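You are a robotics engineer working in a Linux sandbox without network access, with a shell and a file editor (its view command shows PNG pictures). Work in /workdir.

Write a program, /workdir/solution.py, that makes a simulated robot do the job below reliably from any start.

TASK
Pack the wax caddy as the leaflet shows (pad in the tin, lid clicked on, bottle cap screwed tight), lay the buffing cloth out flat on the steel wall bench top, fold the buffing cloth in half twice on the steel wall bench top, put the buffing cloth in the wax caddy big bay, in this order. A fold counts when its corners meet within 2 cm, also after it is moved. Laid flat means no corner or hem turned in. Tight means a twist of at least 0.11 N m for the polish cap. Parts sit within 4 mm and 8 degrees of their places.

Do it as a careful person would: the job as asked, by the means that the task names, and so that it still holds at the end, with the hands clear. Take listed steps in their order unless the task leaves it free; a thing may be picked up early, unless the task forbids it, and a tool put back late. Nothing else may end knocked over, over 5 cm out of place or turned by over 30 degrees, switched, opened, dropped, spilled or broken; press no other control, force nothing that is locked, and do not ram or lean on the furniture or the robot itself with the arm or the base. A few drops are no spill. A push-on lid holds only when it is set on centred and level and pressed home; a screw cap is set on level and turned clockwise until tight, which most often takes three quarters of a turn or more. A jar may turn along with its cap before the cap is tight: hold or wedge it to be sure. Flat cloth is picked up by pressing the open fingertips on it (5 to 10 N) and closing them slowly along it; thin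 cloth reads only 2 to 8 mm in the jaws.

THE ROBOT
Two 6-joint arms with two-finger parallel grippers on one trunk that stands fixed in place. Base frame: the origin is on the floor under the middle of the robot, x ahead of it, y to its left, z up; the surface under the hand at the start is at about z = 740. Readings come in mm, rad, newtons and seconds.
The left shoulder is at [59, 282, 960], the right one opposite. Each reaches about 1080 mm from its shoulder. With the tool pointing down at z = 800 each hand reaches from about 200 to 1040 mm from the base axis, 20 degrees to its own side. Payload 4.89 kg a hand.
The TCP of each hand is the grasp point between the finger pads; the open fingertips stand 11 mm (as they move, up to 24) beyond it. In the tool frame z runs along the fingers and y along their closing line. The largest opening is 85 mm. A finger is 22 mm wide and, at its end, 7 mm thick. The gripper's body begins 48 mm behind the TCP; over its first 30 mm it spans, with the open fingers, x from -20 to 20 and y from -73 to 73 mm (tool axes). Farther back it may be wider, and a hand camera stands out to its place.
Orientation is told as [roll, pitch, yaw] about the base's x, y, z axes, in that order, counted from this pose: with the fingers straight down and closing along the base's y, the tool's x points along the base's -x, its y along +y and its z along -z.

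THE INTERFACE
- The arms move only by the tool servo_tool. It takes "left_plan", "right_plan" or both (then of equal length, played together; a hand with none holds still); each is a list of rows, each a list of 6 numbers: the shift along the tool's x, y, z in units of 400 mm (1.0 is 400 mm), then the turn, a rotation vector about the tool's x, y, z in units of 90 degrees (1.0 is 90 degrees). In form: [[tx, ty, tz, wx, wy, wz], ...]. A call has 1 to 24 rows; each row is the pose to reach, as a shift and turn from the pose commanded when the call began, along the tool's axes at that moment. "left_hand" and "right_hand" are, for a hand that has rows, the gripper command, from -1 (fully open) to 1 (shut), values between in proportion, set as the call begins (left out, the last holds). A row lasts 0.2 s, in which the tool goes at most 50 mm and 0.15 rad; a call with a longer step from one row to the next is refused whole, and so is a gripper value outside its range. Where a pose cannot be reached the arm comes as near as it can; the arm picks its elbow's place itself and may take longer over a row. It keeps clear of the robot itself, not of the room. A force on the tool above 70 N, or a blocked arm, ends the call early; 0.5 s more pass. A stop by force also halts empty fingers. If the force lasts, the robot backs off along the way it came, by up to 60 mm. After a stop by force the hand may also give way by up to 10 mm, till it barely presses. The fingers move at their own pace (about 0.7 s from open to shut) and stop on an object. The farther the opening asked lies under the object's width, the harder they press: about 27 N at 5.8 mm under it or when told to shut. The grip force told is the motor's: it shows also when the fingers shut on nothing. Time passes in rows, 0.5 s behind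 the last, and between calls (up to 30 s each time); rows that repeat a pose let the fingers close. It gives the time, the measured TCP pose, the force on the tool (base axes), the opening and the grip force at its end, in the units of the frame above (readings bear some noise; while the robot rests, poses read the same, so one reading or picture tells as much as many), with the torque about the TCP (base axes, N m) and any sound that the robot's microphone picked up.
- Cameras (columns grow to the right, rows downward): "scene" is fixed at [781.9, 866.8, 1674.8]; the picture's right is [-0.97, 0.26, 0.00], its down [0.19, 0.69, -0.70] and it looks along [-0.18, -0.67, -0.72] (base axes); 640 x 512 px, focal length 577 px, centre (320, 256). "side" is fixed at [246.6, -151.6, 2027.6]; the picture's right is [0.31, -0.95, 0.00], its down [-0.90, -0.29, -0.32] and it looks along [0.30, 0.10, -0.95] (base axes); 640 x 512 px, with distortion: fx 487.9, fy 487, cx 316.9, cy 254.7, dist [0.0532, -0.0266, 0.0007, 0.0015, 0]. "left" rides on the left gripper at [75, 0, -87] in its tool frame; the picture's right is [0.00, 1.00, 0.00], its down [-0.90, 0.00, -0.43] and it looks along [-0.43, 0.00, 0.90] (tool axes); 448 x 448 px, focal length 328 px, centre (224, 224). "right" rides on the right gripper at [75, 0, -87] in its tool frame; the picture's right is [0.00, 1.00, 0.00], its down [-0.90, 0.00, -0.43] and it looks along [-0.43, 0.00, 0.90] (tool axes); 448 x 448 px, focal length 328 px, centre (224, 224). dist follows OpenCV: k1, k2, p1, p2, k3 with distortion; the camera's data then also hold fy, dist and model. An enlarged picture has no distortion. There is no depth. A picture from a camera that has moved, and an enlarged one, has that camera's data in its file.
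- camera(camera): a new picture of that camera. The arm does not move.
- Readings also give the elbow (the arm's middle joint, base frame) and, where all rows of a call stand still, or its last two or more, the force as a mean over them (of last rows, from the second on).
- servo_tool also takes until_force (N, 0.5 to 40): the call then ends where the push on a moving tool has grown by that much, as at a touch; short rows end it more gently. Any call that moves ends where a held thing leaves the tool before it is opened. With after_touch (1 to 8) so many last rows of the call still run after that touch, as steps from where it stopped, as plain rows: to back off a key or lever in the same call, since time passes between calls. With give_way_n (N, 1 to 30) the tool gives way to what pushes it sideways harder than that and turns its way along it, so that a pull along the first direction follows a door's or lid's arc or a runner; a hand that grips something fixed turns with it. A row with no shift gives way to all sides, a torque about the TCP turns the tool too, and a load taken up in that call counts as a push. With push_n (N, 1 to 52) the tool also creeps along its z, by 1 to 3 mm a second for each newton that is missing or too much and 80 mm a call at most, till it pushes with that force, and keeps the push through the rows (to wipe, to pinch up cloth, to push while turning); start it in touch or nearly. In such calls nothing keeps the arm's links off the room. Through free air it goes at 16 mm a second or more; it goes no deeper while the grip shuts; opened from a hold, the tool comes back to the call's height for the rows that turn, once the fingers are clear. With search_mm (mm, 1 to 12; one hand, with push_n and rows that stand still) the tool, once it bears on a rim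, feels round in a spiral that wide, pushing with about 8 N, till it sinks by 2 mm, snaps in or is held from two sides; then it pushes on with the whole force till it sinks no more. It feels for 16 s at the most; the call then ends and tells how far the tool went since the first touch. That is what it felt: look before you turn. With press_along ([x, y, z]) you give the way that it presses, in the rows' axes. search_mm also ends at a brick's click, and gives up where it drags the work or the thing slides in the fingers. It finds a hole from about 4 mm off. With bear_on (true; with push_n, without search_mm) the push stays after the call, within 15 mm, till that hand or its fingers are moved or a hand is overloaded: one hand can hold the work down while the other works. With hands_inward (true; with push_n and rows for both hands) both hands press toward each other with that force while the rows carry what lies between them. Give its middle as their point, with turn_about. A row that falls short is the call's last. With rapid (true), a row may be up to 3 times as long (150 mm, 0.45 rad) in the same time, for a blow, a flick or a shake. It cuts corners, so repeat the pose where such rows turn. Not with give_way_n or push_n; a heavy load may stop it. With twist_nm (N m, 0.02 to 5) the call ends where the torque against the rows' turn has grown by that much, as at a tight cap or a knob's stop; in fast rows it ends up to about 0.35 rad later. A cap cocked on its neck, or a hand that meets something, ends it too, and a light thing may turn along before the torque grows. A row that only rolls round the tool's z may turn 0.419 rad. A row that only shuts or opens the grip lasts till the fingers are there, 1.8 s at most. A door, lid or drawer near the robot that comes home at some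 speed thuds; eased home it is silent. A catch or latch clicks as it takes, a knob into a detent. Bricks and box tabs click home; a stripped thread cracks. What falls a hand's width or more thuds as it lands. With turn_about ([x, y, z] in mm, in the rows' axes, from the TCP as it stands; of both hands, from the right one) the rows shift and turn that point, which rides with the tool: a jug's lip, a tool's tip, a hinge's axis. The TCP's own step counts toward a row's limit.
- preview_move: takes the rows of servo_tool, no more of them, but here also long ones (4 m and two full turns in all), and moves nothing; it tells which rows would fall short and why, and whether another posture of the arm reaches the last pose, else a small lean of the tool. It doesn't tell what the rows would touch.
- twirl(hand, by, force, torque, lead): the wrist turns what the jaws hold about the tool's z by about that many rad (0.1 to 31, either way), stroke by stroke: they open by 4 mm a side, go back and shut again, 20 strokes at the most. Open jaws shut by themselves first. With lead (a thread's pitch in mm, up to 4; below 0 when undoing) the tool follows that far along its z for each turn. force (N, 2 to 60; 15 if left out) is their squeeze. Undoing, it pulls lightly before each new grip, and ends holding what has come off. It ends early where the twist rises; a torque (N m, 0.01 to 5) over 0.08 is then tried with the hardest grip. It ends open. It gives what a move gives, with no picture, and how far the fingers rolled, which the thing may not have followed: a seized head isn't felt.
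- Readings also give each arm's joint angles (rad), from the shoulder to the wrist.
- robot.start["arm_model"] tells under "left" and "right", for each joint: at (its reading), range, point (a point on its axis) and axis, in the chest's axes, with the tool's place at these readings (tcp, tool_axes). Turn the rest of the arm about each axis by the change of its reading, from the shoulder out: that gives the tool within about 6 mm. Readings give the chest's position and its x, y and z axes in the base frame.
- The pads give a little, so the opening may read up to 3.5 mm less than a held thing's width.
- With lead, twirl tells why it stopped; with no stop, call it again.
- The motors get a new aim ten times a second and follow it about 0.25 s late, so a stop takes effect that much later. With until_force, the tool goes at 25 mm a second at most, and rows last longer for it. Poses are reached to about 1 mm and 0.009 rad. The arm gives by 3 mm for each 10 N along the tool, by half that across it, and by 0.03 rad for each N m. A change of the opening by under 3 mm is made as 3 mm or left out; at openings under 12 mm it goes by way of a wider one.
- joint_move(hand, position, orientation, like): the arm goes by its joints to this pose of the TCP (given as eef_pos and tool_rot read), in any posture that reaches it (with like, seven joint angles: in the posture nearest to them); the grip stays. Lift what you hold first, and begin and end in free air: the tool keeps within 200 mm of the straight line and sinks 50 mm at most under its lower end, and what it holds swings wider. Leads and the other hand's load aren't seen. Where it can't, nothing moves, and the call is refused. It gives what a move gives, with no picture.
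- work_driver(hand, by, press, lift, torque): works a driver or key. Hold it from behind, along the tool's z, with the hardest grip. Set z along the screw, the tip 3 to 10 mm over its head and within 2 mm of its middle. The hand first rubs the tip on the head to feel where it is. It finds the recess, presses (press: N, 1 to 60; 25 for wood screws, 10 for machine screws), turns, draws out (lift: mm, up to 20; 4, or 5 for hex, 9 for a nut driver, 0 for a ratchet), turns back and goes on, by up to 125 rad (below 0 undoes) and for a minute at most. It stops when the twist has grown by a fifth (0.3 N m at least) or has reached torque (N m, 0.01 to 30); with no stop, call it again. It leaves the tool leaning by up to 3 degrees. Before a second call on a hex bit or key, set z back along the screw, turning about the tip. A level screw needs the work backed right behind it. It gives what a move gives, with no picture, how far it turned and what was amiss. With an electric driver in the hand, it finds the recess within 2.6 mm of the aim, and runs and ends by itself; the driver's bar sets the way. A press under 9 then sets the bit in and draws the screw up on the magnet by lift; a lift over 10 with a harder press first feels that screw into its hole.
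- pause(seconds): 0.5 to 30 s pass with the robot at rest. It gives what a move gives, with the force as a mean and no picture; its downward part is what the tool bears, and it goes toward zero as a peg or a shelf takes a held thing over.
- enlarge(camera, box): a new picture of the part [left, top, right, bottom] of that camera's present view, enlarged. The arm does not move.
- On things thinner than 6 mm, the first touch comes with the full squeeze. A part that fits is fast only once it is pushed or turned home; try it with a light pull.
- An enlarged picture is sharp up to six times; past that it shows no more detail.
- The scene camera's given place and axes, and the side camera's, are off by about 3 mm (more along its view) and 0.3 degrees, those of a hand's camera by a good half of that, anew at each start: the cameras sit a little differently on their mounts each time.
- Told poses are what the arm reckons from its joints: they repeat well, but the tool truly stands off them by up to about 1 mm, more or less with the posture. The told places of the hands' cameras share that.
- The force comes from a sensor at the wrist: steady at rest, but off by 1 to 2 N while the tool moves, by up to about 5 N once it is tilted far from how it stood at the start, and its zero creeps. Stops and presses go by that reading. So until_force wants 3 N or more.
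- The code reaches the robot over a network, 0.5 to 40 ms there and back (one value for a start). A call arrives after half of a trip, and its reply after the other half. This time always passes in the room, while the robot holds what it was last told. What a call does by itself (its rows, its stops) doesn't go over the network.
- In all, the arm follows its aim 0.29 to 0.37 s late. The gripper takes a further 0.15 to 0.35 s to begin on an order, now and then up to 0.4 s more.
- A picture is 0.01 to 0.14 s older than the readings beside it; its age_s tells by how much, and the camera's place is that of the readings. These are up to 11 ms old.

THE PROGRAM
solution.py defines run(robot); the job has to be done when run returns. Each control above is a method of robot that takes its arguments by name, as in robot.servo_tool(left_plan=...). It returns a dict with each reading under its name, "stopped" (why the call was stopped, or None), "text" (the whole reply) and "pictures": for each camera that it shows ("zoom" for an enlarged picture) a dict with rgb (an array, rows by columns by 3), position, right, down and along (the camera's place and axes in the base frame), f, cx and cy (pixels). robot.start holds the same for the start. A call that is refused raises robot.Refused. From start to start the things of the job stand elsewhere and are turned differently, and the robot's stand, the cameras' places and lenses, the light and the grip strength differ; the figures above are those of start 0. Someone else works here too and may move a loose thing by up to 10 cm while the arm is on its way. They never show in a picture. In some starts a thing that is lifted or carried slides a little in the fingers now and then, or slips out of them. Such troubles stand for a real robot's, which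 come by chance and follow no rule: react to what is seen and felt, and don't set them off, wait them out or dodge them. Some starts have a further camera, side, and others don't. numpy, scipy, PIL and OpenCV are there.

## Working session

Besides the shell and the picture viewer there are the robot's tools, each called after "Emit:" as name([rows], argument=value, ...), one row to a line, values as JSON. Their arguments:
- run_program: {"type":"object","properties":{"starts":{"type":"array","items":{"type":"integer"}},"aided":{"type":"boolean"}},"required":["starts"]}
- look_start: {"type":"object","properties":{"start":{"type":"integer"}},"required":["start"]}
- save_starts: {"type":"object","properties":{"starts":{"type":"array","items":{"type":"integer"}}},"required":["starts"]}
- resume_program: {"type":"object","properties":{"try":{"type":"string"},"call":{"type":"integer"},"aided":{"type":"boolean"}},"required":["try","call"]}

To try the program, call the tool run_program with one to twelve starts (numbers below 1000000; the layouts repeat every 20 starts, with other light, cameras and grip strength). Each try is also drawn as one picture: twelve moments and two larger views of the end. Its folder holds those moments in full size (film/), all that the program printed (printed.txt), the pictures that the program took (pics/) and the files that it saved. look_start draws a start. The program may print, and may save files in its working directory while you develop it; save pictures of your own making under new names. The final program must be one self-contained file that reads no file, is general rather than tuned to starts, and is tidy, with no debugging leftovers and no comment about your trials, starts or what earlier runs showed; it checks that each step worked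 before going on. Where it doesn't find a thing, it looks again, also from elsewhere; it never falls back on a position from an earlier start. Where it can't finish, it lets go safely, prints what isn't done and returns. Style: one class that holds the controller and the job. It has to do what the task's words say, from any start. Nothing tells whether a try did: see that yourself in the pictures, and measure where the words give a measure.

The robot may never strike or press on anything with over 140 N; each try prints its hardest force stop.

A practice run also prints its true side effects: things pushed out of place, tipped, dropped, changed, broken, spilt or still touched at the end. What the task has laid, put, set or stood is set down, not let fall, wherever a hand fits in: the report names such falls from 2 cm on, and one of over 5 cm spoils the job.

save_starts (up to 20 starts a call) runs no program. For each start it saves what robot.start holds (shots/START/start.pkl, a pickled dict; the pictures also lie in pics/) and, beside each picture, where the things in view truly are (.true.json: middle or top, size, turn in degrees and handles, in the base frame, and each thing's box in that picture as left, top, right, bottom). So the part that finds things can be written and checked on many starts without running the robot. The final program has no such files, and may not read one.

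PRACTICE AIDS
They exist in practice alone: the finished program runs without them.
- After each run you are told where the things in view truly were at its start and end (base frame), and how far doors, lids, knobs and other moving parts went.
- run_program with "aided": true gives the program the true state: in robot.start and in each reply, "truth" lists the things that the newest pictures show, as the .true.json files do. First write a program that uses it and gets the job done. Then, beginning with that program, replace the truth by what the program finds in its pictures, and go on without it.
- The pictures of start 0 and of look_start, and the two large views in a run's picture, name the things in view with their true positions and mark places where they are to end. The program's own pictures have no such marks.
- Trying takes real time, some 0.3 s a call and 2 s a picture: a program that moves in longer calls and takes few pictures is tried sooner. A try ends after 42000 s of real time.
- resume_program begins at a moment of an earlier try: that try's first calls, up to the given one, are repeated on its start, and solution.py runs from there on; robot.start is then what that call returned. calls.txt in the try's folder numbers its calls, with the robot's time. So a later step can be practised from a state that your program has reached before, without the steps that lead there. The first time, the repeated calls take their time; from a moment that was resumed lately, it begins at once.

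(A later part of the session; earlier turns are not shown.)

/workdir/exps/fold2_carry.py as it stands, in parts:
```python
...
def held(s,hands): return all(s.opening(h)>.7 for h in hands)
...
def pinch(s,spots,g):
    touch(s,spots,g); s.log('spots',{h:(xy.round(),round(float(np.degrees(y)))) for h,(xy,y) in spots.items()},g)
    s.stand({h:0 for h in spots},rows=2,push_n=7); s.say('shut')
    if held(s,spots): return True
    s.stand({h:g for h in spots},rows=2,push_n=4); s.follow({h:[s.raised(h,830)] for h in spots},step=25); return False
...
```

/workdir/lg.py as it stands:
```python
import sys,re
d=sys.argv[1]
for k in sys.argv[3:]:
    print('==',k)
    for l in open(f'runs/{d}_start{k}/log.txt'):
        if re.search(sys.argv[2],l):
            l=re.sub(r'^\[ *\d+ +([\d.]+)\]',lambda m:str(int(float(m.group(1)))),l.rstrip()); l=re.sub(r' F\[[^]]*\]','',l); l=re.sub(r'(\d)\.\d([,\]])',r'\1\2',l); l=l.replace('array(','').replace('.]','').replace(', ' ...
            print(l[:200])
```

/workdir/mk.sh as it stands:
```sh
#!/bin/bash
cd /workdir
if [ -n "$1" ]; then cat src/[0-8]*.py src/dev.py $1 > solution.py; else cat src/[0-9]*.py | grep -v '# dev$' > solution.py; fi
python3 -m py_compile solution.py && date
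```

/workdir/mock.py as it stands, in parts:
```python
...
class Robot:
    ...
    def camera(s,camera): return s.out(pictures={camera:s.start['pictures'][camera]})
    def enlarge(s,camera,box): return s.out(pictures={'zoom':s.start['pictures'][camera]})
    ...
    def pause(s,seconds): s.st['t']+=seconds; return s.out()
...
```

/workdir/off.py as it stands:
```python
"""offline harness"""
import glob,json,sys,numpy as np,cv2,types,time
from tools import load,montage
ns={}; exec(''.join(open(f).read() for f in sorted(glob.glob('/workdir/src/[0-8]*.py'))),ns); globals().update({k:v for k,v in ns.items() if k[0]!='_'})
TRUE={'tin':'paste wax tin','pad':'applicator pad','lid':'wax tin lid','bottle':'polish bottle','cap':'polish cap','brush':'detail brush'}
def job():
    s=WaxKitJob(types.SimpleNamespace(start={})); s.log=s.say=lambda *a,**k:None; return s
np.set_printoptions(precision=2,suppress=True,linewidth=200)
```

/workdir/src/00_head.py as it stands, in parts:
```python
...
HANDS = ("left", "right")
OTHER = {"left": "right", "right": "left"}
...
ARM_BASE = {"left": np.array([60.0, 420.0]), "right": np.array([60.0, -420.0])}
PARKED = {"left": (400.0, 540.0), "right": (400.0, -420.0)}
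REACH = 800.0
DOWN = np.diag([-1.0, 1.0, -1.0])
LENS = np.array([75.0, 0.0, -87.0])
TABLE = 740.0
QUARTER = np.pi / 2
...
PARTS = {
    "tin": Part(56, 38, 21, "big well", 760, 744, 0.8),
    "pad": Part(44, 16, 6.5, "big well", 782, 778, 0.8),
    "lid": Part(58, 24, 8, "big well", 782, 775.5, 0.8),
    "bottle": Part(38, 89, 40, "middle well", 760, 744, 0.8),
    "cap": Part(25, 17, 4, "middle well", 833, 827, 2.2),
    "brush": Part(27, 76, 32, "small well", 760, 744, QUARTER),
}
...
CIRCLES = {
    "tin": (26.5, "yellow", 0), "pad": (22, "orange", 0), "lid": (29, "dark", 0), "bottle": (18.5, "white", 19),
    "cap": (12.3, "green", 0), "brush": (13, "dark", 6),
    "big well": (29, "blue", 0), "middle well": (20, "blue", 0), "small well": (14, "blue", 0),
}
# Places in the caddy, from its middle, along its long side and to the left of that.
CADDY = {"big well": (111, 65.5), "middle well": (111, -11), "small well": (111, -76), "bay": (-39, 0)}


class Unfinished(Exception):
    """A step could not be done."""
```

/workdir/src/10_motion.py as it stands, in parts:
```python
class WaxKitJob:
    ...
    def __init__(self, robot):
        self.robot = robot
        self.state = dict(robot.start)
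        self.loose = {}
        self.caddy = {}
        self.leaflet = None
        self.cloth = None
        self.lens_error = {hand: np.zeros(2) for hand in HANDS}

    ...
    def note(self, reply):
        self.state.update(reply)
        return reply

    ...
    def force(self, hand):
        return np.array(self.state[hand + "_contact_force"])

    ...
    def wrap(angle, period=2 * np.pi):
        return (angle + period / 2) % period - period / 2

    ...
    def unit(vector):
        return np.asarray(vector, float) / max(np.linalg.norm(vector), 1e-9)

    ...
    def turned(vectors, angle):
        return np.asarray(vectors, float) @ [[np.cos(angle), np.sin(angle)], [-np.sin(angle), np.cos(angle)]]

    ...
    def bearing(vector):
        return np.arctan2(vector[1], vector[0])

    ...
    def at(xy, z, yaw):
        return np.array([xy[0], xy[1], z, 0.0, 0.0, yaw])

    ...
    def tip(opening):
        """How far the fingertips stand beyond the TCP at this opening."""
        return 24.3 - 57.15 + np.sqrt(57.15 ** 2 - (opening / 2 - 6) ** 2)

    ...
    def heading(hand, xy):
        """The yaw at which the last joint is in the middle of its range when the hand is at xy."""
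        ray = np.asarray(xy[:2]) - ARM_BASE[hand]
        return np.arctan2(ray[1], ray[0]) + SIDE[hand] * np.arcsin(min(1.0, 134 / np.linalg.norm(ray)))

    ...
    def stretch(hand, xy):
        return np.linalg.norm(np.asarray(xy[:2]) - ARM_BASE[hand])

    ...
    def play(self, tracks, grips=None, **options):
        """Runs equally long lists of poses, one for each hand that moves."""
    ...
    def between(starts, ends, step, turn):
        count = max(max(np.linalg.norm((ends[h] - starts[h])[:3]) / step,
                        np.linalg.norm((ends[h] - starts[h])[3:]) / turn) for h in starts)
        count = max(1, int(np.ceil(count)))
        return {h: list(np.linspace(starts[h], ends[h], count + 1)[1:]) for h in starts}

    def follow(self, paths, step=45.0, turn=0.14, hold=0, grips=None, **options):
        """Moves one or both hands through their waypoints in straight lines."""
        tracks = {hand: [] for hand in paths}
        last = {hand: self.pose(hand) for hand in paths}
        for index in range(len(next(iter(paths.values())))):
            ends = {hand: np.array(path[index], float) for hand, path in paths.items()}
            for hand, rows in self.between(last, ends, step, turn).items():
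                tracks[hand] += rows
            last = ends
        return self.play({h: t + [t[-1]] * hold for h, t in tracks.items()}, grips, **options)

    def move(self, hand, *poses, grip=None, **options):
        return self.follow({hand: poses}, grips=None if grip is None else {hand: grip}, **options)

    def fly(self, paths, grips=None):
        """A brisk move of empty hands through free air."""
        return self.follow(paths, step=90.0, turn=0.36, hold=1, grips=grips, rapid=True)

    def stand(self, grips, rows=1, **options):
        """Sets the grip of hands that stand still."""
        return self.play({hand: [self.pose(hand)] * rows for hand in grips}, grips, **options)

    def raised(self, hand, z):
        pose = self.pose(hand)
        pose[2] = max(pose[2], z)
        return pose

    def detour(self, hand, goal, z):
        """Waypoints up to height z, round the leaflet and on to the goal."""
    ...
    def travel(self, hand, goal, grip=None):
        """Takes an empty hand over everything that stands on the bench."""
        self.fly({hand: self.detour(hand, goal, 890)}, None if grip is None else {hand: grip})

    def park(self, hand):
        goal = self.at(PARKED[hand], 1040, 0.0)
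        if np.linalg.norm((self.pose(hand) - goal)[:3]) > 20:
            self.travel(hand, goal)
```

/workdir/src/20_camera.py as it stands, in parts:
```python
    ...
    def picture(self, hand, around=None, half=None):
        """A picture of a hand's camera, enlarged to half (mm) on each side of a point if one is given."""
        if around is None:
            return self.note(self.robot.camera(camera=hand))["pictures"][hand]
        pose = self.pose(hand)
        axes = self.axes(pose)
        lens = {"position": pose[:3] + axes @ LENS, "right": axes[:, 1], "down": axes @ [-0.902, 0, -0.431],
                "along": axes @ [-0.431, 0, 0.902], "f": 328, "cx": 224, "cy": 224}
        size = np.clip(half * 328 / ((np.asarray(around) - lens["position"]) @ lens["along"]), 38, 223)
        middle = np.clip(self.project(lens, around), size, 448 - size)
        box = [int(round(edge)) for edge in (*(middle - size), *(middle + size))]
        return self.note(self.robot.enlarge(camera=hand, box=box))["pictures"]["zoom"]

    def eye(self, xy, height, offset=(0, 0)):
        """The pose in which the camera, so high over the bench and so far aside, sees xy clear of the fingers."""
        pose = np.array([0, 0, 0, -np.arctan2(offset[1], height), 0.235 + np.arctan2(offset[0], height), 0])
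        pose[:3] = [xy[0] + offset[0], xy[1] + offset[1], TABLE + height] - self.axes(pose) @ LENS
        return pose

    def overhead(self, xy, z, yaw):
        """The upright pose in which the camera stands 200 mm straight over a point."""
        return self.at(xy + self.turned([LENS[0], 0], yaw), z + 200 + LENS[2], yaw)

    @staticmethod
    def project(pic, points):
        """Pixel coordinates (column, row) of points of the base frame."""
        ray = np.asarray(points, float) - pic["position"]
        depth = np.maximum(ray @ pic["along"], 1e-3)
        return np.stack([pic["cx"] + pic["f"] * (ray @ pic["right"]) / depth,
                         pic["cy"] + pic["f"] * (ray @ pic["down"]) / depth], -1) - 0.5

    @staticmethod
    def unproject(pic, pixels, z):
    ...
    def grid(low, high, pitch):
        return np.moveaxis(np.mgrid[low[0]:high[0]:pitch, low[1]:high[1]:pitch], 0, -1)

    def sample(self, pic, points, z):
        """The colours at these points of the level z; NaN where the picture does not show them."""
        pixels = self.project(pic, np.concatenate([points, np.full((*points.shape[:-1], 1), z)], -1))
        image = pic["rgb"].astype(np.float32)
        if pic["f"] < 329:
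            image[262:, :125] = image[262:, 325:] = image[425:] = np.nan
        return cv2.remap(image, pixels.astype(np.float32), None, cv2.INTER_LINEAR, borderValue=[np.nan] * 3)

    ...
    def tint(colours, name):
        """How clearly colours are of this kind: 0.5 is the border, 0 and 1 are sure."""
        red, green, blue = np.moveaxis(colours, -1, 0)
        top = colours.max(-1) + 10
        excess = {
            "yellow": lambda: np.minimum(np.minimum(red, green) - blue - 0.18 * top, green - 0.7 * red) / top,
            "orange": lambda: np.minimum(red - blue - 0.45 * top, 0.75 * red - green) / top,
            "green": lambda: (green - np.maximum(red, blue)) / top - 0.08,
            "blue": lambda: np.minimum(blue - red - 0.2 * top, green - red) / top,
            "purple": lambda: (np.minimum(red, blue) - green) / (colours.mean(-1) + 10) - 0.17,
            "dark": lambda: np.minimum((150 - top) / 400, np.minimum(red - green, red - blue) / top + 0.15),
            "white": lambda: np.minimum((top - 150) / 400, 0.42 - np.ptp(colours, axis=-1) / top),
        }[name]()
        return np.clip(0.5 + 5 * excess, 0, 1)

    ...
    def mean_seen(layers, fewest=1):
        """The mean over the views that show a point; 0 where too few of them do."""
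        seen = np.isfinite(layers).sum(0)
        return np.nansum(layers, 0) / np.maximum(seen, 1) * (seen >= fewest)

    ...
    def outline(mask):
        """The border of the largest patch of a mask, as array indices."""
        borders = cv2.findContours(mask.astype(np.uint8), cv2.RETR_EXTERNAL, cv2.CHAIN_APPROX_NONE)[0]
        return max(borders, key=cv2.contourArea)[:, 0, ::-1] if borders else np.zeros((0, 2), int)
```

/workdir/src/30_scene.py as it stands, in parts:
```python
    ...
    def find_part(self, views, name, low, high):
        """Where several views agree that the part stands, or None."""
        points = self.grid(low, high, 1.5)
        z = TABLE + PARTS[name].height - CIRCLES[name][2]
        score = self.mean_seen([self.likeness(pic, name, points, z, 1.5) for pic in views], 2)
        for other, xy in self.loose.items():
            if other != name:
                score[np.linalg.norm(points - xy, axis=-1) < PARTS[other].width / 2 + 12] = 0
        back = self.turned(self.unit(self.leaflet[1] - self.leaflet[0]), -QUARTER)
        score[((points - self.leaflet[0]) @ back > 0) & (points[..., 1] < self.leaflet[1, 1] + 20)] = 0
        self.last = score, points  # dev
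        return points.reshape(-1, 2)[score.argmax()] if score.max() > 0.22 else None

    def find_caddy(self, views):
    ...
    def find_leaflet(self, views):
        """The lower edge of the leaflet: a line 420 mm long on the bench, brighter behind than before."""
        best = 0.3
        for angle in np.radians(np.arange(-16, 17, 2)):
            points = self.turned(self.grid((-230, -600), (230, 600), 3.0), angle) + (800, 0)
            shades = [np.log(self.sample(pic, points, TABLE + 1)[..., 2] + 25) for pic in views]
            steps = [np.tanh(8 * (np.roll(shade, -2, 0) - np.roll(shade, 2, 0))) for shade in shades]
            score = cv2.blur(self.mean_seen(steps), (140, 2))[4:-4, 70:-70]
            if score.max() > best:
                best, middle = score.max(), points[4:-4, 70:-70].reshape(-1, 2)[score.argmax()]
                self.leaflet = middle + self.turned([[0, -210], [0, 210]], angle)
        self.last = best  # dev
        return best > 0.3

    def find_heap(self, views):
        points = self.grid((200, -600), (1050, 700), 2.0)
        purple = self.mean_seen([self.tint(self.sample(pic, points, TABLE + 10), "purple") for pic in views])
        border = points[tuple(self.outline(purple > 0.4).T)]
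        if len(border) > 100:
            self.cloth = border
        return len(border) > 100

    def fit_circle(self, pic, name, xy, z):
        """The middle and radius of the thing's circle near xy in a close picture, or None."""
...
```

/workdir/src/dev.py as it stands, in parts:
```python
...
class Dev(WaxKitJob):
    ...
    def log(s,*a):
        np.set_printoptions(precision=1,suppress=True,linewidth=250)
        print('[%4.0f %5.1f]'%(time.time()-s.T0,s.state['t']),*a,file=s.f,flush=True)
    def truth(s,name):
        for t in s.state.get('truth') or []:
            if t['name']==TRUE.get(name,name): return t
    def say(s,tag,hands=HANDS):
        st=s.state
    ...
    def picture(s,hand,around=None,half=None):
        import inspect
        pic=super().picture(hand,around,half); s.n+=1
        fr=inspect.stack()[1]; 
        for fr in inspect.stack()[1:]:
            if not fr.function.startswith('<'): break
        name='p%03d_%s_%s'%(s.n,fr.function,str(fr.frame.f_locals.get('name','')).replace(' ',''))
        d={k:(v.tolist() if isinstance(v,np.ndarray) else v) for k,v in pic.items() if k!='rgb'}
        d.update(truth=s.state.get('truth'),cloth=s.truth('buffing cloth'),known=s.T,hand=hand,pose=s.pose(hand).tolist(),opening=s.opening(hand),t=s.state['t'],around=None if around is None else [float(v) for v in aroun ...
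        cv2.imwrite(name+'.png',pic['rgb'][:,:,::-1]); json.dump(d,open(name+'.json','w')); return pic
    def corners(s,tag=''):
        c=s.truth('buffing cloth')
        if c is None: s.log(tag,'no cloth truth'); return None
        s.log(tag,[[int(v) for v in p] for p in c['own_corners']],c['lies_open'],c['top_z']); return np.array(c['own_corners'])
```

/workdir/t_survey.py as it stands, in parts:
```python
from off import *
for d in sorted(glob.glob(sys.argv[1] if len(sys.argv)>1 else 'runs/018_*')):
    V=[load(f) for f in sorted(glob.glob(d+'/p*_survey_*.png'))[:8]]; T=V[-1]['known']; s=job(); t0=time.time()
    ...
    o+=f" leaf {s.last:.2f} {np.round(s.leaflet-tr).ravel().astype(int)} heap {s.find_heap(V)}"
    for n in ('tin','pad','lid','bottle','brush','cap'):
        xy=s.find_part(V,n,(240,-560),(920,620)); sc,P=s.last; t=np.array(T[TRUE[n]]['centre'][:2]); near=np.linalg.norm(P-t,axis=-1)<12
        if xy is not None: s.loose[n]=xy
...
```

View /workdir/m1.png

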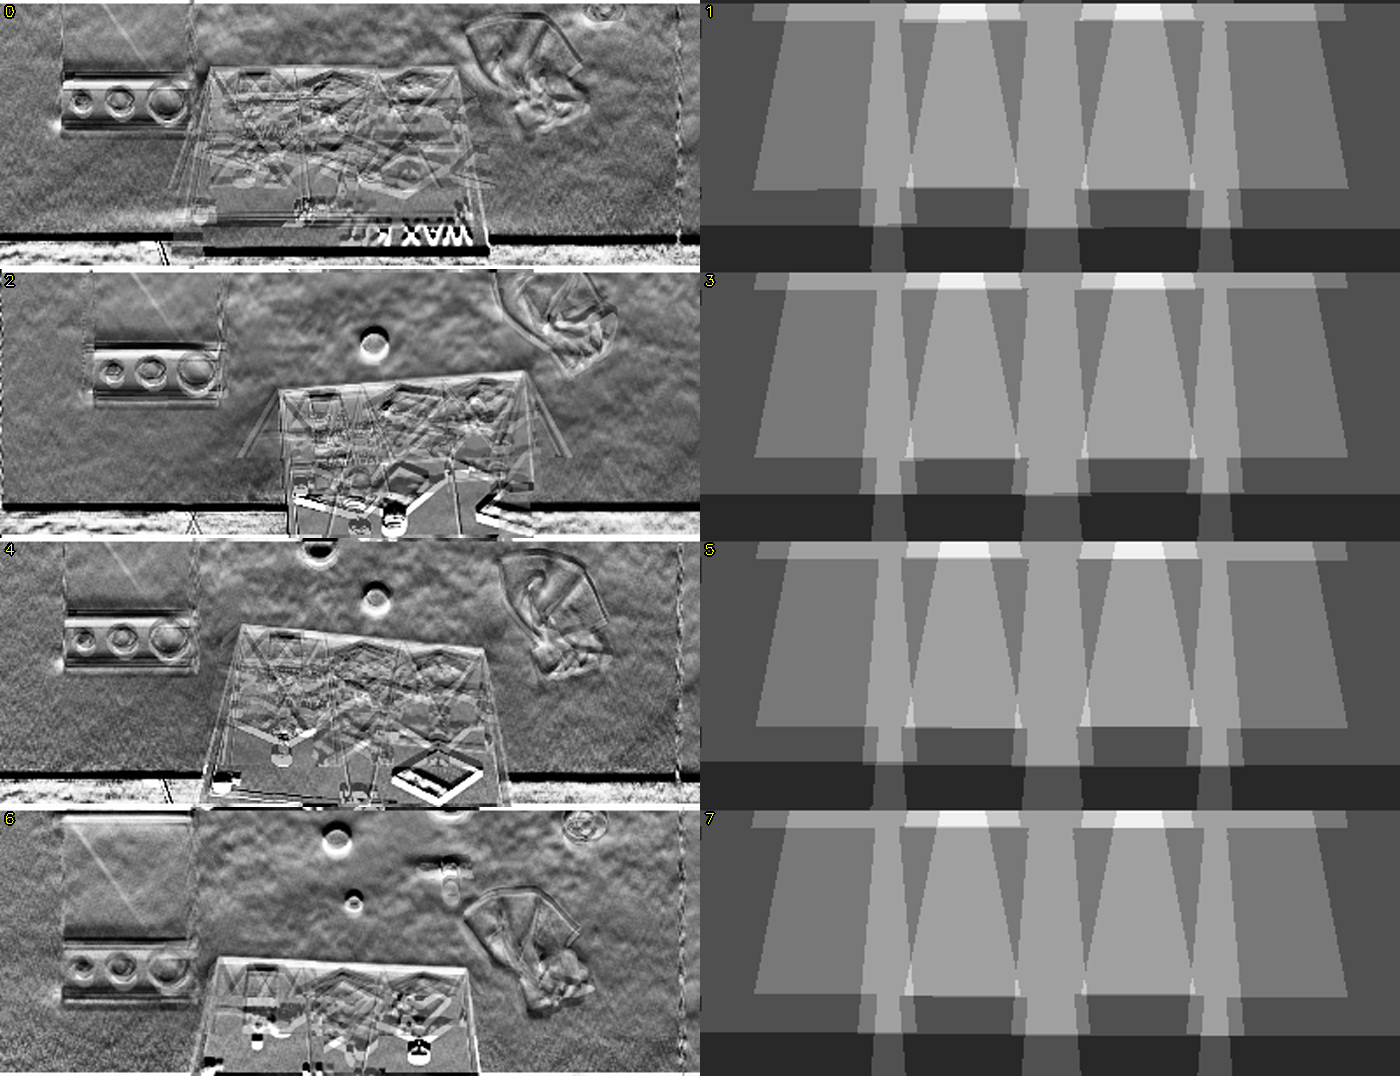

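```bash
cd /workdir && python3 - <<'E'
import re
def sub(p,a,b,n=1):
    s=open(p).read(); assert a in s,(p,a); open(p,'w').write(s.replace(a,b) if n==0 else s.replace(a,b,n))
sub('src/30_scene.py','''            shades = [np.log(self.sample(pic, points, TABLE + 1)[..., 2] + 25) for pic in views]
            steps = [np.tanh(8 * (np.roll(shade, -2, 0) - np.roll(shade, 2, 0))) for shade in shades]
            score = cv2.blur(self.mean_seen(steps), (140, 2))[4:-4, 70:-70]
''','''            steps = []
            for pic in views:
                colours = self.sample(pic, points, TABLE + 1)
                behind, before = np.roll(colours, -2, 0), np.roll(colours, 2, 0)
                rise = np.log((behind[..., 0] + 25) / (before[..., 0] + 25))
                steps.append(np.tanh(8 * rise) * self.tint(behind, "white"))
            score = cv2.blur(self.mean_seen(steps, 2), (140, 2))[4:-4, 70:-70]
''')
sub('src/20_camera.py','''            "dark": lambda''','''            "bluish": lambda: (blue - red) / top + 0.02,
            "dark": lambda''')
sub('src/20_camera.py','(top - 150) / 400','(top - 125) / 400')
sub('src/00_head.py','''    "tin": (26.5, "yellow", 0), "pad": (22, "orange", 0), "lid": (29, "dark", 0), "bottle": (18.5, "white", 19),
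    "cap": (12.3, "green", 0), "brush": (13, "dark", 6),
    "big well": (29, "blue", 0), "middle well": (20, "blue", 0), "small well": (14, "blue", 0),''','''    "tin": (26, "yellow", 0), "pad": (21.7, "orange", 0), "filled tin": (26, "orange", 0), "lid": (28.5, "dark", 0),
    "bottle": (18.6, "white", 19), "cap": (12.3, "green", 0), "brush": (12.7, "dark", 6),
    "big well": (29, "bluish", 0), "middle well": (20.2, "bluish", 0), "small well": (14.2, "bluish", 0),''')
sub('src/00_head.py','{"big well": (111, 65.5), "middle well": (111, -11), "small well": (111, -76), "bay": (-39, 0)}','{"big well": (110, 67), "middle well": (110, -10.5), "small well": (110, -75), "bay": (-39, 0)}')
E
python3 t_survey.py | cut -c1-250; for dpt in 13 16 22; do sed "s/^for d in/ns['CIRCLES']['bottle']=(18.6,'white',$dpt)\nfor d in/; s/for n in ('tin','pad','lid','bottle','brush','cap')/for n in ('bottle',)/" t_survey.py > /tmp/t.py; PYTHONPATH=. python3 /tmp/t.py 'runs/018_start2*' | sed 's/.*| bot//' | tr '\n' ';'; echo; done
```

```text
20 cad True [222. 299.] [-4.  2.] leaf 0.91 [ 7  3 -1  4] heap True | tin 0.63/0.27 4 | pad 0.73/0.20 2 | lid 0.74/0.29 4 | bot 0.44/0.19 5 | bru 0.70/0.26 4 | cap 0.63/0.12 2 14.7
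22 cad True [222. 300.] [1. 0.] leaf 0.93 [ 3  4 10  4] heap True | tin 0.63/0.22 1 | pad 0.70/0.16 2 | lid 0.66/0.29 2 | bot 0.37/0.16 2 | bru 0.68/0.27 2 | cap 0.66/0.11 3 16.0
25 cad True [225. 299.] [-2.  4.] leaf 0.94 [2 6 2 6] heap True | tin 0.70/0.24 4 | pad 0.79/0.27 2 | lid 0.81/0.29 2 | bot 0.51/0.17 3 | bru 0.64/0.22 3 | cap 0.72/0.17 2 15.9
27 cad True [220. 298.] [-2.  8.] leaf 0.98 [4 2 4 2] heap True | tin 0.61/0.29 5 | pad 0.79/0.28 3 | lid 0.67/0.29 3 | bot 0.45/0.20 2 | bru 0.64/0.19 2 | cap 0.11/0.06 -1 13.4
29 cad True [220. 298.] [-4. -0.] leaf 0.89 [1 3 1 3] heap True | tin 0.53/0.24 3 | pad 0.71/0.17 2 | lid 0.66/0.33 2 | bot 0.57/0.16 4 | bru 0.54/0.28 1 | cap 0.74/0.07 3 16.1
31 cad True [300. 220.] [-3.  2.] leaf 0.90 [3 1 3 1] heap True | tin 0.56/0.31 3 | pad 0.75/0.23 2 | lid 0.75/0.37 2 | bot 0.46/0.17 1 | bru 0.65/0.26 2 | cap 0.71/0.09 2 15.9
32 cad True [220. 300.] [-5.  2.] leaf 0.87 [0 1 7 1] heap True | tin 0.45/0.20 2 | pad 0.76/0.20 2 | lid 0.67/0.24 2 | bot 0.45/0.16 1 | bru 0.57/0.22 2 | cap 0.72/0.10 1 16.0
33 cad True [222. 298.] [-4.  4.] leaf 0.93 [4 2 4 2] heap True | tin 0.61/0.20 2 | pad 0.61/0.11 1 | lid 0.69/0.27 0 | bot 0.40/0.16 2 | bru 0.53/0.23 0 | cap 0.70/0.09 1 16.0
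34 cad True [298. 220.] [-4. -0.] leaf 0.74 [ 4 -3  4 -3] heap True | tin 0.55/0.30 3 | pad 0.73/0.27 2 | lid 0.73/0.21 1 | bot 0.42/0.18 4 | bru 0.61/0.26 2 | cap 0.60/0.13 2 16.4
35 cad True [222. 303.] [-5. -2.] leaf 0.95 [4 2 4 2] heap True | tin 0.57/0.20 3 | pad 0.77/0.19 1 | lid 0.77/0.24 0 | bot 0.46/0.18 1 | bru 0.61/0.21 2 | cap 0.70/0.13 0 15.9
38 cad True [298. 218.] [-2.  2.] leaf 0.85 [1 3 1 3] heap True | tin 0.65/0.26 1 | pad 0.68/0.20 0 | lid 0.67/0.23 1 | bot 0.00/0.16 -1 | bru 0.69/0.24 2 | cap 0.65/0.10 1 16.2
39 cad True [300. 223.] [-5.  7.] leaf 0.83 [-3  2  5  1] heap True | tin 0.65/0.24 2 | pad 0.81/0.13 0 | lid 0.78/0.30 2 | bot 0.44/0.24 6 | bru 0.63/0.18 0 | cap 0.65/0.13 3 15.6


Traceback (most recent call last):
  File "/tmp/t.py", line 1, in <module>
    from off import *
  File "/workdir/off.py", line 2, in <module>
    import glob,json,sys,numpy as np,cv2,types,time
ModuleNotFoundError: No module named 'cv2'
Traceback (most recent call last):
  File "/tmp/t.py", line 1, in <module>
    from off import *
  File "/workdir/off.py", line 2, in <module>
    import glob,json,sys,numpy as np,cv2,types,time
ModuleNotFoundError: No module named 'cv2'
Traceback (most recent call last):
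  File "/tmp/t.py", line 1, in <module>
    from off import *
  File "/workdir/off.py", line 2, in <module>
    import glob,json,sys,numpy as np,cv2,types,time
ModuleNotFoundError: No module named 'cv2'
```

```bash
cd /workdir && python3 - <<'E'
def sub(p,a,b,n=1):
    s=open(p).read(); assert a in s,(p,a); open(p,'w').write(s.replace(a,b,n))
c='src/20_camera.py'
sub(c,'''        """A picture of a hand's camera, enlarged to half (mm) on each side of a point if one is given."""
        if around is None:
            return self.note(self.robot.camera(camera=hand))["pictures"][hand]
''','''        """A hand camera's whole view, the open fingers blanked; or half (mm) each side of a point, enlarged."""
        if around is None:
            pic = self.note(self.robot.camera(camera=hand))["pictures"][hand]
            image = pic["rgb"].astype(np.float32)
            image[262:, :125] = image[262:, 325:] = image[425:] = np.nan
            return {**pic, "image": image}
''')
sub(c,'''        return self.note(self.robot.enlarge(camera=hand, box=box))["pictures"]["zoom"]
''','''        pic = self.note(self.robot.enlarge(camera=hand, box=box))["pictures"]["zoom"]
        return {**pic, "image": pic["rgb"].astype(np.float32)}
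''')
sub(c,'''        image = pic["rgb"].astype(np.float32)
        if pic["f"] < 329:
            image[262:, :125] = image[262:, 325:] = image[425:] = np.nan
        return cv2.remap(image,''','''        return cv2.remap(pic["image"],''')
sub(c,'top = colours.max(-1) + 10','top = np.maximum(np.maximum(red, green), blue) + 10')
sub(c,'/ (colours.mean(-1) + 10) - 0.17','* 3 / (red + green + blue + 30) - 0.17')
sub(c,'0.42 - np.ptp(colours, axis=-1) / top','np.minimum(red, blue) / top - 0.54')
sub(c,'''        """The upright pose in which the camera stands 200 mm straight over a point."""
        return self.at(xy + self.turned([LENS[0], 0], yaw), z + 200 + LENS[2], yaw)
''','''        """The upright pose in which the camera stands over a point of the level z."""
        return self.at(xy + self.turned([LENS[0] - 10, 0], yaw), z + 190 + LENS[2], yaw)
''')
sub(c,'''    @staticmethod
    def unproject(pic, pixels, z):
        """The points (x, y) at height z that these pixels show."""
        pixels = np.asarray(pixels, float) + 0.5
        ray = pic["along"] + ((pixels[..., :1] - pic["cx"]) * pic["right"]
                              + (pixels[..., 1:] - pic["cy"]) * pic["down"]) / pic["f"]
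        return (pic["position"] + ray * (z - pic["position"][2]) / ray[..., 2:])[..., :2]

''','')
c='src/30_scene.py'
sub(c,'''if score.max() > 0.22 else None''','''if score.max() > (0.28 if name == "bottle" else 0.4) else None''')
sub(c,'points = self.grid(low, high, 1.5)','points = self.grid(low, high, 1.8)')
sub(c,'z, 1.5) for pic','z, 1.8) for pic')
open(c,'a').write('''
    def centre(self, hand, name, xy, top):
        """Measures where a round thing under the hand's camera is; None if it is not there."""
        self.note(self.robot.pause(seconds=0.5))
        z = top - CIRCLES[name][2]
        circle = self.fit_circle(self.picture(hand, [*xy, z], 52), name, xy, z)
        self.log("centre", name, xy, circle, round(float(self.last), 2), self.true_at(name))  # dev
        if circle is None:
            return None
        return circle[:2] - self.turned(self.lens_error[hand], self.pose(hand)[5])

    def calibrate(self):
        """Finds how the right camera sits: its error changes sign when the hand turns half round."""
        seen = []
        for yaw in (QUARTER, -QUARTER):
            self.travel("right", self.overhead(self.caddy["middle well"], 760, yaw))
            seen.append(self.centre("right", "middle well", self.caddy["middle well"], 760))
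        if any(xy is None for xy in seen) or np.linalg.norm(seen[0] - seen[1]) > 12:
            return False
        self.lens_error["right"] += self.turned((seen[0] - seen[1]) / 2, -QUARTER)
        self.shift_caddy((seen[0] + seen[1]) / 2 - self.caddy["middle well"])
        return True

    def shift_caddy(self, shift):
        self.caddy = {name: xy + shift for name, xy in self.caddy.items()}

    def survey(self, names):
        """Looks over the whole bench with both hand cameras for the fixed things and these parts."""
        for height in (520, 470, 580):
            self.fly({hand: self.detour(hand, self.at(PARKED[hand], 1100, 0.0), 900) for hand in HANDS},
                     dict.fromkeys(HANDS, 85))
            views = []
            for x, y in ((420, 480), (680, 480), (680, 320), (420, 320), (420, 140), (680, 140)):
                self.fly({"left": [self.eye((x, y), height, (-40, 0))],
                          "right": [self.eye((x, y - 530), height, (-40, 0))]})
                views += [self.picture(hand) for hand in HANDS]
            if self.find_caddy(views) and self.find_leaflet(views) and self.find_heap(views):
                break
        else:
            raise Unfinished("the caddy, the leaflet or the cloth was not found")
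        for name in names:
            self.update_part(views, name, (230, -560), (920, 640))
        self.log("survey", self.caddy["bay"], self.leaflet.ravel(), self.loose)  # dev

    def update_part(self, views, name, low, high):
        xy = self.find_part(views, name, low, high)
        self.loose.pop(name, None)
        if xy is not None:
            self.loose[name] = xy

    def look_again(self, hand, name):
        """Looks from three sides for a part that is not where it was thought to be."""
        self.say("look again " + name, [hand])  # dev
        xy = self.loose[name]
        views = []
        for offset in ((-170, 0), (-70, -110), (-70, 110)):
            self.travel(hand, self.eye(xy, 440, offset), 85)
            views.append(self.picture(hand))
        self.update_part(views, name, xy - 200, xy + 200)
        self.log("found", self.loose.get(name), self.T.get(TRUE[name]))  # dev
''')
m='src/10_motion.py'
sub(m,'''        for index in range(len(next(iter(paths.values())))):
            ends = {hand: np.array(path[index], float) for hand, path in paths.items()}
''','''        for index in range(max(map(len, paths.values()))):
            ends = {hand: np.array(path[min(index, len(path) - 1)], float) for hand, path in paths.items()}
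''')
sub(m,"        self.loose = {}\n","        self.loose = {}\n        self.packed = []\n")
h='src/00_head.py'
sub(h,'"right": (400.0, -420.0)}\nREACH','"right": (400.0, -390.0)}\nREACH')
sub(h,'"middle well", 760, 744, 0.8)','"middle well", 760, 744, -QUARTER)')
sub(h,'833, 827, 2.2)','833, 827, 2.55)')
sub(h,'760, 744, QUARTER)','760, 744, -QUARTER)')
E
cat > src/40_pack.py <<'E'

    # ------------------------------------------------------------ handling parts

    def obstacles(self, skip=None):
        """Upright cylinders (x, y, radius, top) round what stands on the bench."""
        found = [[*xy, PARTS[name].width / 2, TABLE + PARTS[name].height]
                 for name, xy in self.loose.items() if name != skip]
        found += [[*self.caddy[part.well], part.width / 2, part.seat + part.height]
                  for part in map(PARTS.get, self.packed)]
        found += [[*xy, 8, TABLE + 35] for xy in self.cloth[::8]]
        found += [[*(self.caddy["bay"] + (x, y)), 8, 770]
                  for x in range(-105, 186, 29) for y in range(-105, 106, 21) if abs(x) > 104 or abs(y) > 104]
        back = self.turned(self.unit(self.leaflet[1] - self.leaflet[0]), -QUARTER)
        found += [[*(foot + back * depth), 8, TABLE + 20 + depth * 2.75]
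                  for foot in np.linspace(*self.leaflet, 30) for depth in range(0, 100, 12)]
        return np.array(found)

    def gaps(self, pose, opening, obstacles, load=None):
        """The level and the upright gaps between the parts of an upright hand and the obstacles."""
        hand = [[0, 0, 42, 48], [-80, 0, 28, 62], [42, 0, 22, 62], [0, 0, 65, 150]]
        for side in (-1, 1):
            hand += [[0, side * (opening / 2 + 2), 11, -24], [0, side * (opening / 2 + 13), 14, 12],
                     [0, side * (40 + opening / 6), 20, 35]]
        if load:
            hand.append([0, 0, PARTS[load].width / 2, -self.grip_height(load, 0)])
        hand = np.array(hand, float)
        apart = np.linalg.norm(pose[:2] + self.turned(hand[:, None, :2], pose[5]) - obstacles[:, :2], axis=2)
        return apart - hand[:, 2:3] - obstacles[:, 2], pose[2] + hand[:, 3:] - obstacles[:, 3]

    def free_pose(self, hand, pose_at, opening, skip, wish):
        """Of the poses that pose_at gives for each yaw, one that is clear, in reach and near the wished yaw."""
        obstacles = self.obstacles(skip)

        def merit(pose):
            return (min(25, np.maximum(*self.gaps(pose, opening, obstacles)).min()) - 3 * abs(pose[5] - wish)
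                    - max(0, self.stretch(hand, pose) - REACH - 30)
                    - 100 * max(0, abs(pose[5] - self.heading(hand, pose)) - 2.6))
        return max((pose_at(yaw) for yaw in np.radians(np.arange(-135, 136, 15))), key=merit)

    def holds(self, hand, name):
        return abs(self.opening(hand) - PARTS[name].width + 2) < 4.5

    def grip_height(self, name, foot):
        return foot + PARTS[name].bite + self.tip(PARTS[name].width)

    def pick(self, hand, name):
        """Takes a part from where it was last seen; False if it is not there or not held."""
        part = PARTS[name]
        top, opening = TABLE + part.height, part.width + 16
        wish = -QUARTER if hand == "right" else self.heading(hand, self.loose[name])
        view = self.free_pose(hand, lambda yaw: self.overhead(self.loose[name], top, yaw), opening, name, wish)
        self.travel(hand, view, opening)
        xy = self.centre(hand, name, self.loose[name], top)
        if xy is None:
            return False
        self.loose[name] = xy
        height = self.grip_height(name, TABLE)
        grasp = self.free_pose(hand, lambda yaw: self.at(xy, height, yaw), opening, name, view[5])
        self.move(hand, self.at(xy, view[2], grasp[5]), self.at(xy, top + 15 + self.tip(opening), grasp[5]), hold=1)
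        z = top - CIRCLES[name][2]
        if self.fit_circle(self.picture(hand, [*xy, z], 52), name, xy, z) is None:
            return False
        self.move(hand, grasp, step=5, until_force=5)
        if self.pose(hand)[2] > grasp[2] + 5:
            return False
        self.stand({hand: 0})
        self.say("gripped " + name + self.in_hand(hand, name), [hand])  # dev
        if self.holds(hand, name):
            self.move(hand, self.raised(hand, grasp[2] + 14), step=10)
        else:
            self.stand({hand: opening})
        return self.holds(hand, name)

    def carry(self, hand, name, goal):
        """Brings the held part to the goal, no higher than what is in the way asks; False if it is lost."""
        corners = [self.pose(hand), *self.detour(hand, goal, 0)]
        path = np.array([row for start, end in zip(corners, corners[1:])
                         for row in [start, *self.between({hand: start}, {hand: end}, 30, 0.3)[hand][:-1]]] + [goal])
        obstacles = self.obstacles(name)
        needed = []
        for pose in path:
            level, upright = self.gaps(self.at(pose, 0, pose[5]), PARTS[name].width, obstacles, name)
            needed.append(np.max(18 - upright[level < 18], initial=self.grip_height(name, TABLE + 14)))
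        needed[-1] = max(needed[-1], goal[2])
        rows = np.arange(len(path))
        path[:, 2] = (np.array(needed) - 20 * np.maximum(0, np.abs(rows - rows[:, None]) - 1)).max(1)
        reply = self.move(hand, *path, goal, step=40, turn=0.32, hold=1, rapid=True)
        self.say("carried %s top %d" % (name, path[:, 2].max()), [hand])  # dev
        self.loose[name] = self.pose(hand)[:2]
        return self.holds(hand, name) and not reply["stopped"]

    def lower(self, hand, pose):
        """Sinks gently toward the pose till the held part bears; tells how far above the pose that is."""
        self.move(hand, pose - [0, 0, 3, 0, 0, 0], step=2.5, until_force=4)
        self.say("lowered gap %.1f" % (self.pose(hand)[2] - pose[2]), [hand])  # dev
        return self.pose(hand)[2] - pose[2]

    def let_go(self, hand, name, margin=6):
        """Takes the load off the held part, opens a little and rises."""
        load = self.force(hand)[2]
        if load > 6:
            self.move(hand, self.pose(hand) + [0, 0, 0.3 * (load - 3), 0, 0, 0])
        self.stand({hand: PARTS[name].width + margin})
        self.move(hand, self.pose(hand) + [0, 0, PARTS[name].height - PARTS[name].bite + 12, 0, 0, 0], step=15)

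    def free_spot(self, name):
        """A clear place on the bench that both hands reach."""
        obstacles = self.obstacles(name)

        def merit(xy):
            gap = (np.linalg.norm(obstacles[:, :2] - xy, axis=1) - obstacles[:, 2]).min()
            return (min(gap, 115) - 0.05 * np.linalg.norm(xy - self.loose[name]) - max(0, 340 - xy[0])
                    - sum(max(0, self.stretch(hand, xy) - REACH + 110) for hand in HANDS))
        return max(self.caddy["bay"] + self.grid((-270, 215), (60, 520), 15).reshape(-1, 2), key=merit)

    def set_down(self, hand, name):
        """Stands the held part on a clear place of the bench."""
        spot = self.free_spot(name)
        rest = self.free_pose(hand, lambda yaw: self.at(spot, self.grip_height(name, TABLE), yaw),
                              PARTS[name].width + 10, name, self.pose(hand)[5])
        if self.carry(hand, name, rest + [0, 0, 16, 0, 0, 0]):
            self.lower(hand, rest)
            self.let_go(hand, name, 10)
        elif self.holds(hand, name):
            raise Unfinished(f"the hand was stopped while it carried the {name}")
        else:
            self.look_again(hand, name)

    def uncover(self, xy):
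        """Draws the cloth a little away from a point."""
        middle = self.cloth.mean(0)
        away = self.unit(middle - xy)
        yaw = self.wrap(self.bearing(away), np.pi)
        self.park("right")
        if self.pinch({"left": (middle + 15 * away, yaw)}, 40):
            self.move("left", self.raised("left", 785), self.at(middle + 80 * away, 785, yaw), step=15)
            self.stand({"left": 45})
        self.move("left", self.raised("left", 880))

    def fetch(self, name):
        """Ends with the part in the right hand; the left one brings it nearer if need be."""
        for _ in range(9):
            if name not in self.loose:
                self.survey([name])
            xy = self.loose.get(name, self.cloth.mean(0) - 100)
            if name not in self.loose or np.linalg.norm(self.cloth - xy, axis=1).min() < PARTS[name].width / 2 + 2:
                self.log("uncover", name, xy)  # dev
                self.uncover(xy)
                self.loose.pop(name, None)
                continue
            hand = "right" if self.stretch("right", xy) < REACH else "left"
            self.park(OTHER[hand])
            if not self.pick(hand, name):
                self.look_again(hand, name)
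            elif hand == "left":
                self.set_down(hand, name)
            else:
                return
        raise Unfinished(f"the {name} could not be found or picked up")

    # ------------------------------------------------------------------- packing

    def sag(self, name):
        """How far the held part has slid down in the fingers, felt on the floor of the bay."""
        floor = self.at(self.caddy["bay"], self.grip_height(name, 744), self.pose("right")[5])
        self.move("right", self.pose("right") + [0, 0, 25, 0, 0, 0], step=15)
        return self.lower("right", floor) if self.carry("right", name, floor + [0, 0, 18, 0, 0, 0]) else 0.0

    def insert(self, name):
        """Puts the part that the right hand holds into its seat and keeps hold of it."""
        part, sag = PARTS[name], None
        below = {"pad": "tin", "lid": "filled tin", "cap": "bottle"}.get(name, part.well)
        for _ in range(2):
            if not self.carry("right", name, self.overhead(self.caddy[part.well], part.mouth, -QUARTER)):
                return False
            xy = self.centre("right", below, self.caddy[part.well], part.mouth)
            if xy is None:
                return False
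            self.shift_caddy(xy - self.caddy[part.well])
            seat = self.at(xy, self.grip_height(name, part.seat) + (sag or 0), part.yaw)
            view = self.pose("right")
            self.move("right", self.at(view, view[2], part.yaw), self.at(xy, view[2], part.yaw),
                      seat + [0, 0, part.mouth - part.seat + 14, 0, 0, 0], step=30, turn=0.3, hold=1, rapid=True)
            gap = self.lower("right", seat)
            on_rim = part.mouth - part.seat - 3.5
            if not self.holds("right", name) or gap < max(on_rim, 3) or name == "pad" and gap < 9:
                return self.holds("right", name)
            if sag is None and on_rim < 8:
                sag = max(0.0, self.sag(name))
                continue
            self.play({"right": [self.pose("right")] * 2}, push_n=10, search_mm=4)
            self.say("searched gap %.1f" % (self.pose("right")[2] - seat[2]), ["right"])  # dev
            return self.holds("right", name) and self.pose("right")[2] - seat[2] < max(on_rim, 3)
        return False

    def sits(self, name):
        """Tells whether the part is seen in its place."""
        part = PARTS[name]
        top = part.seat + part.height
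        self.fly({"right": [self.raised("right", 880), self.at(self.caddy[part.well] - (0, 65), 880, self.pose("right")[5]),
                            self.overhead(self.caddy[part.well], top, -QUARTER)]})
        xy = self.centre("right", name, self.caddy[part.well], top)
        return xy is not None and np.linalg.norm(xy - self.caddy[part.well]) < 7

    def pack(self, name):
        for _ in range(4):
            self.fetch(name)
            if not self.insert(name):
                if self.holds("right", name):
                    self.move("right", self.pose("right") + [0, 0, 25, 0, 0, 0], step=15)
                    self.set_down("right", name)
                    self.survey([name])
                else:
                    self.look_again("right", name)
                continue
            if name == "cap":
                self.screw(self.pose("right")[5] - self.heading("right", self.pose("right")) + 2.6, 7)
            self.let_go("right", name)
            if self.sits(name):
                self.packed.append(name)
                del self.loose[name]
                return
            self.look_again("right", name)
        raise Unfinished(f"the {name} would not go into its place")

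    def touch_top(self, name, top, yaw):
        """Rests the shut fingertips of the right hand on the top of a packed part."""
        xy, view = self.caddy[PARTS[name].well], self.pose("right")
        self.fly({"right": [self.at(view, max(view[2], top + 45), yaw), self.at(xy, top + 45, yaw)]}, {"right": 0})
        self.move("right", self.at(xy, top + 33, yaw))
        self.move("right", self.at(xy, top + 20, yaw), step=2.5, until_force=4)

    def press_lid(self):
        """Presses the lid till it clicks; a lid that takes the hardest push and lies low is home too."""
        self.touch_top("lid", 800, PARTS["lid"].yaw)
        for push in (30, 48):
            clicked = "heard: snap" in self.stand({"right": 0}, rows=6, push_n=push)["text"]
            self.say("pressed lid", ["right"])  # dev
            if clicked:
                break
        low = self.pose("right")[2] < 824
        self.move("right", self.raised("right", 860), step=10)
        if not (clicked or low):
            raise Unfinished("the lid did not click on")

    def screw(self, by, push):
        """Turns the pressing right hand clockwise, easing off what pushes it sideways; gives the twist."""
        ease = np.clip(0.15 * self.force("right")[:2], -1.5, 1.5)
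        self.move("right", self.pose("right") + [*ease, 0, 0, 0, -by], push_n=push)
        self.log("screwed %.2f" % self.pose("right")[5], self.state["right_wrist_torque"][2], self.force("right"))  # dev
        return self.state["right_wrist_torque"][2]

    def tighten_cap(self):
        """Turns the started cap with the fingertips, whose push keeps the bottle from turning along."""
        for _ in range(3):
            self.touch_top("cap", 841, self.heading("right", self.caddy["middle well"]) + 2.7)
            self.stand({"right": 0}, rows=3, push_n=48)
            twists = [0.0]
            while len(twists) < 14 and sum(twists[-2:]) < 0.36:
                twists.append(self.screw(0.41, 48))
            self.move("right", self.raised("right", 890), step=10)
            if sum(twists[-2:]) >= 0.36:
                return
        raise Unfinished("the cap did not come tight")

    def pack_caddy(self):
        self.survey(PARTS)
        if not self.calibrate():
            self.survey([])
            self.calibrate()
        for name in PARTS:
            self.pack(name)
            if name == "lid":
                self.press_lid()
            if name == "cap":
                self.tighten_cap()
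E
python3 - <<'E'
p='/workdir/src/dev.py'; s=open(p).read()
s=s.replace("for k,v in pic.items() if k!='rgb'}\n        d.update","for k,v in pic.items() if k not in('rgb','image')}\n        d.update")
s=s.replace("    def corners(","""    def true_at(s,name):
        t=s.truth(name.replace('filled ','')); return t and (t['centre'],t['tilt'])
    def in_hand(s,hand,name): return ''
    def corners(""")
open(p,'w').write(s)
p='/workdir/off.py'; s=open(p).read()
s+="""
_load=load
def load(f):
    v=_load(f); im=v['rgb'].astype(np.float32)
    if v['f']<328.5 and v['cx']==224: im[262:,:125]=im[262:,325:]=im[425:]=np.nan
    v['image']=im; return v
"""
open(p,'w').write(s)
E
python3 t_survey.py 'runs/018_start[23]2' | cut -c1-250
```

```text
22 cad True [222. 300.] [1. 0.] leaf 0.93 [ 3  4 10  4] heap True | tin 0.65/0.23 2 | pad 0.72/0.17 3 | lid 0.67/0.30 1 | bot 0.39/0.18 3 | bru 0.65/0.28 1 | cap 0.60/0.09 3 3.4
32 cad True [220. 300.] [-5.  2.] leaf 0.87 [0 1 7 1] heap True | tin 0.47/0.20 2 | pad 0.76/0.23 3 | lid 0.67/0.27 3 | bot 0.46/0.17 2 | bru 0.56/0.23 1 | cap 0.71/0.15 2 3.5
```

```bash
cd /workdir
cat > src/50_outline.py <<'E'

    # ----------------------------------------------------------- seeing the cloth

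    def trace(self, views, middle, half):
        """The cloth's outline, anticlockwise in steps of 1 mm, and its height, from the shift between views."""
        points = self.grid(middle - half, middle + half, 1.0)
        tints = np.array([self.tint(cv2.GaussianBlur(self.sample(pic, points, TABLE + 1), (0, 0), 0.8), "purple")
                          for pic in views])
        merged = self.mean_seen(tints)
        cells = self.outline(merged > 0.5).astype(float)
        if len(cells) < 200:
            return None, None
        if cv2.contourArea(cells.astype(np.float32), True) < 0:
            cells = cells[::-1]
        cells = ndimage.gaussian_filter1d(cells, 1.2, axis=0, mode="wrap")
        run = np.cumsum(np.linalg.norm(cells - np.roll(cells, 1, 0), axis=1))
        cells = np.stack([np.interp(np.arange(run[-1]), run, column, period=run[-1]) for column in cells.T], -1)
        outward = self.turned(np.roll(cells, -3, 0) - np.roll(cells, 3, 0), -QUARTER)
        outward /= np.linalg.norm(outward, axis=1, keepdims=True) + 1e-6
        cells += 0.5 * outward
        shifts, slants = [], []
        for pic, tint in zip(views, tints):
            mask = np.zeros(merged.shape, np.uint8)
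            cv2.fillPoly(mask, [self.outline(np.where(np.isnan(tint), merged, tint) > 0.5)[:, ::-1].copy()], 1)
            depth = cv2.distanceTransform(mask, cv2.DIST_L2, 5) - cv2.distanceTransform(1 - mask, cv2.DIST_L2, 5)
            shifts.append(ndimage.map_coordinates(cv2.GaussianBlur(depth, (0, 0), 1), cells.T, order=1))
            slants.append(((points[0, 0] + cells - pic["position"][:2]) * outward).sum(1) / (pic["position"][2] - TABLE))
        slants = np.array(slants) - np.mean(slants, 0)
        heights = (np.array(shifts) * slants).sum(0) / ((slants ** 2).sum(0) + 1e-6)
        return points[0, 0] + cells, heights - np.clip(np.percentile(heights, 15), -3, 2)

    def corners(self, border, heights):
        """The points of the outline; doubt is small where it is square, sharp and low, as a free corner is."""
        count = len(border)
        ahead, behind = np.roll(border, -14, 0) - border, border - np.roll(border, 14, 0)
        bend = self.wrap(self.bearing(ahead.T) - self.bearing(behind.T))
        found = []
        for index in np.nonzero((bend == ndimage.maximum_filter1d(bend, 41, mode="wrap")) & (bend > 0.5))[0]:
            legs = [border[(index + side * np.arange(5, 26)) % count] for side in (1, -1)]
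            ways = [self.unit(leg[11:].mean(0) - leg[:10].mean(0)) for leg in legs]
            crooked = max(np.std(leg @ self.turned(way, QUARTER)) for leg, way in zip(legs, ways))
            angle = self.wrap(self.bearing(ways[1]) - self.bearing(ways[0]) - QUARTER)
            inward = self.turned(ways[0], (angle + QUARTER) / 2)
            near, far = (np.clip(heights[(index + np.arange(-span, span + 1)) % count], 0, 20).mean() for span in (12, 40))
            doubt = abs(angle) / 0.35 + near / 3 + far / 8 + crooked / 1.5
            found.append(Corner(border[index] - 1.5 * inward, inward, index, doubt))
            self.feat.append((angle, near, far, crooked, bend[index]))  # dev
        return found
E
python3 - <<'E'
p='/workdir/src/00_head.py'; s=open(p).read()
s=s.replace('''

class Unfinished''','''
CLOTH = 297.0
Corner = namedtuple("Corner", "xy inward index doubt")


class Unfinished''')
open(p,'w').write(s)
E
cat > t_corner.py <<'E'
from off import *
import pickle,os
rows=[]
for f in sorted(glob.glob('runs/014*/*_4.png')):
    b=f[:-6]; V=[load(f'{b}_{i}') for i in range(5)]; T=[v['cloth'] for v in V if v.get('cloth')]
    if not T or b.split('/')[-1][0]=='f': continue
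    T=T[0]; s=job(); s.feat=[]; c,h=s.trace(V,np.array(T['centre'][:2]),270); C=s.corners(c,h); O=np.array(T['own_corners'])
    for k,ft in zip(C,s.feat):
        d=np.linalg.norm(O[:,:2]-k.xy,axis=1); rows.append((d.min(),O[d.argmin(),2],k.doubt,*ft))
    print(b[9:],T['lies_open'],'%.3f'%(cv2.contourArea(c.astype(np.float32))/297**2),' '.join('%.1f%s'%(r[2],'T' if r[0]<6 else 't' if r[0]<12 else '') for r in sorted(rows[-len(C):],key=lambda r:r[2])[:6]))
R=np.array(rows); np.save('/tmp/corners.npy',R)
for lo,hi in((0,.7),(.7,1.2),(1.2,1.7),(1.7,2.2),(2.2,3),(3,4),(4,6),(6,99)):
    m=(R[:,2]>=lo)&(R[:,2]<hi); print(lo,hi,m.sum(),(R[m,0]<6).sum(),(R[m,0]<12).sum())
E
python3 t_corner.py | paste - - | column -t -s$'\t' | cut -c1-150; python3 lg.py 014 'expo|width' 0 1 2 3 6 8 9 17 | tr '\n' ' ' | sed 's/expo \[[^]]*\]//g; s/\.[0-9]*//g'
```

```text
== 0 98  pair 1 2 Q 116 width 218 157  pair 1 0 Q 173  pair 1 0 Q 190 width 214 == 1 96  pair 0 3 Pt 107  pair 3 2 Pt 122 width 184 139  pair 3 0 Pt 160 width 260 == 2 94  pair 0 3 P 113 width 254 == 3 105  pair 1 2 Q 121 width 223 142  pair 1 2 Q 156 width 210 176  pair 1 2 Q 189 width 220 == 6 104  pair 0 3 Q 115  pair 0 3 Q 126  pair 0 3 Q 134  pair 0 3 Q == 8 90  pair 3 2 P 107 width 190 125  pair 3 2 P 142 width 269 == 9 97  pair 0 3 Q 114 width 203 == 17 100  pair 0 1 P 118 width 268 bash: column: command not found
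```

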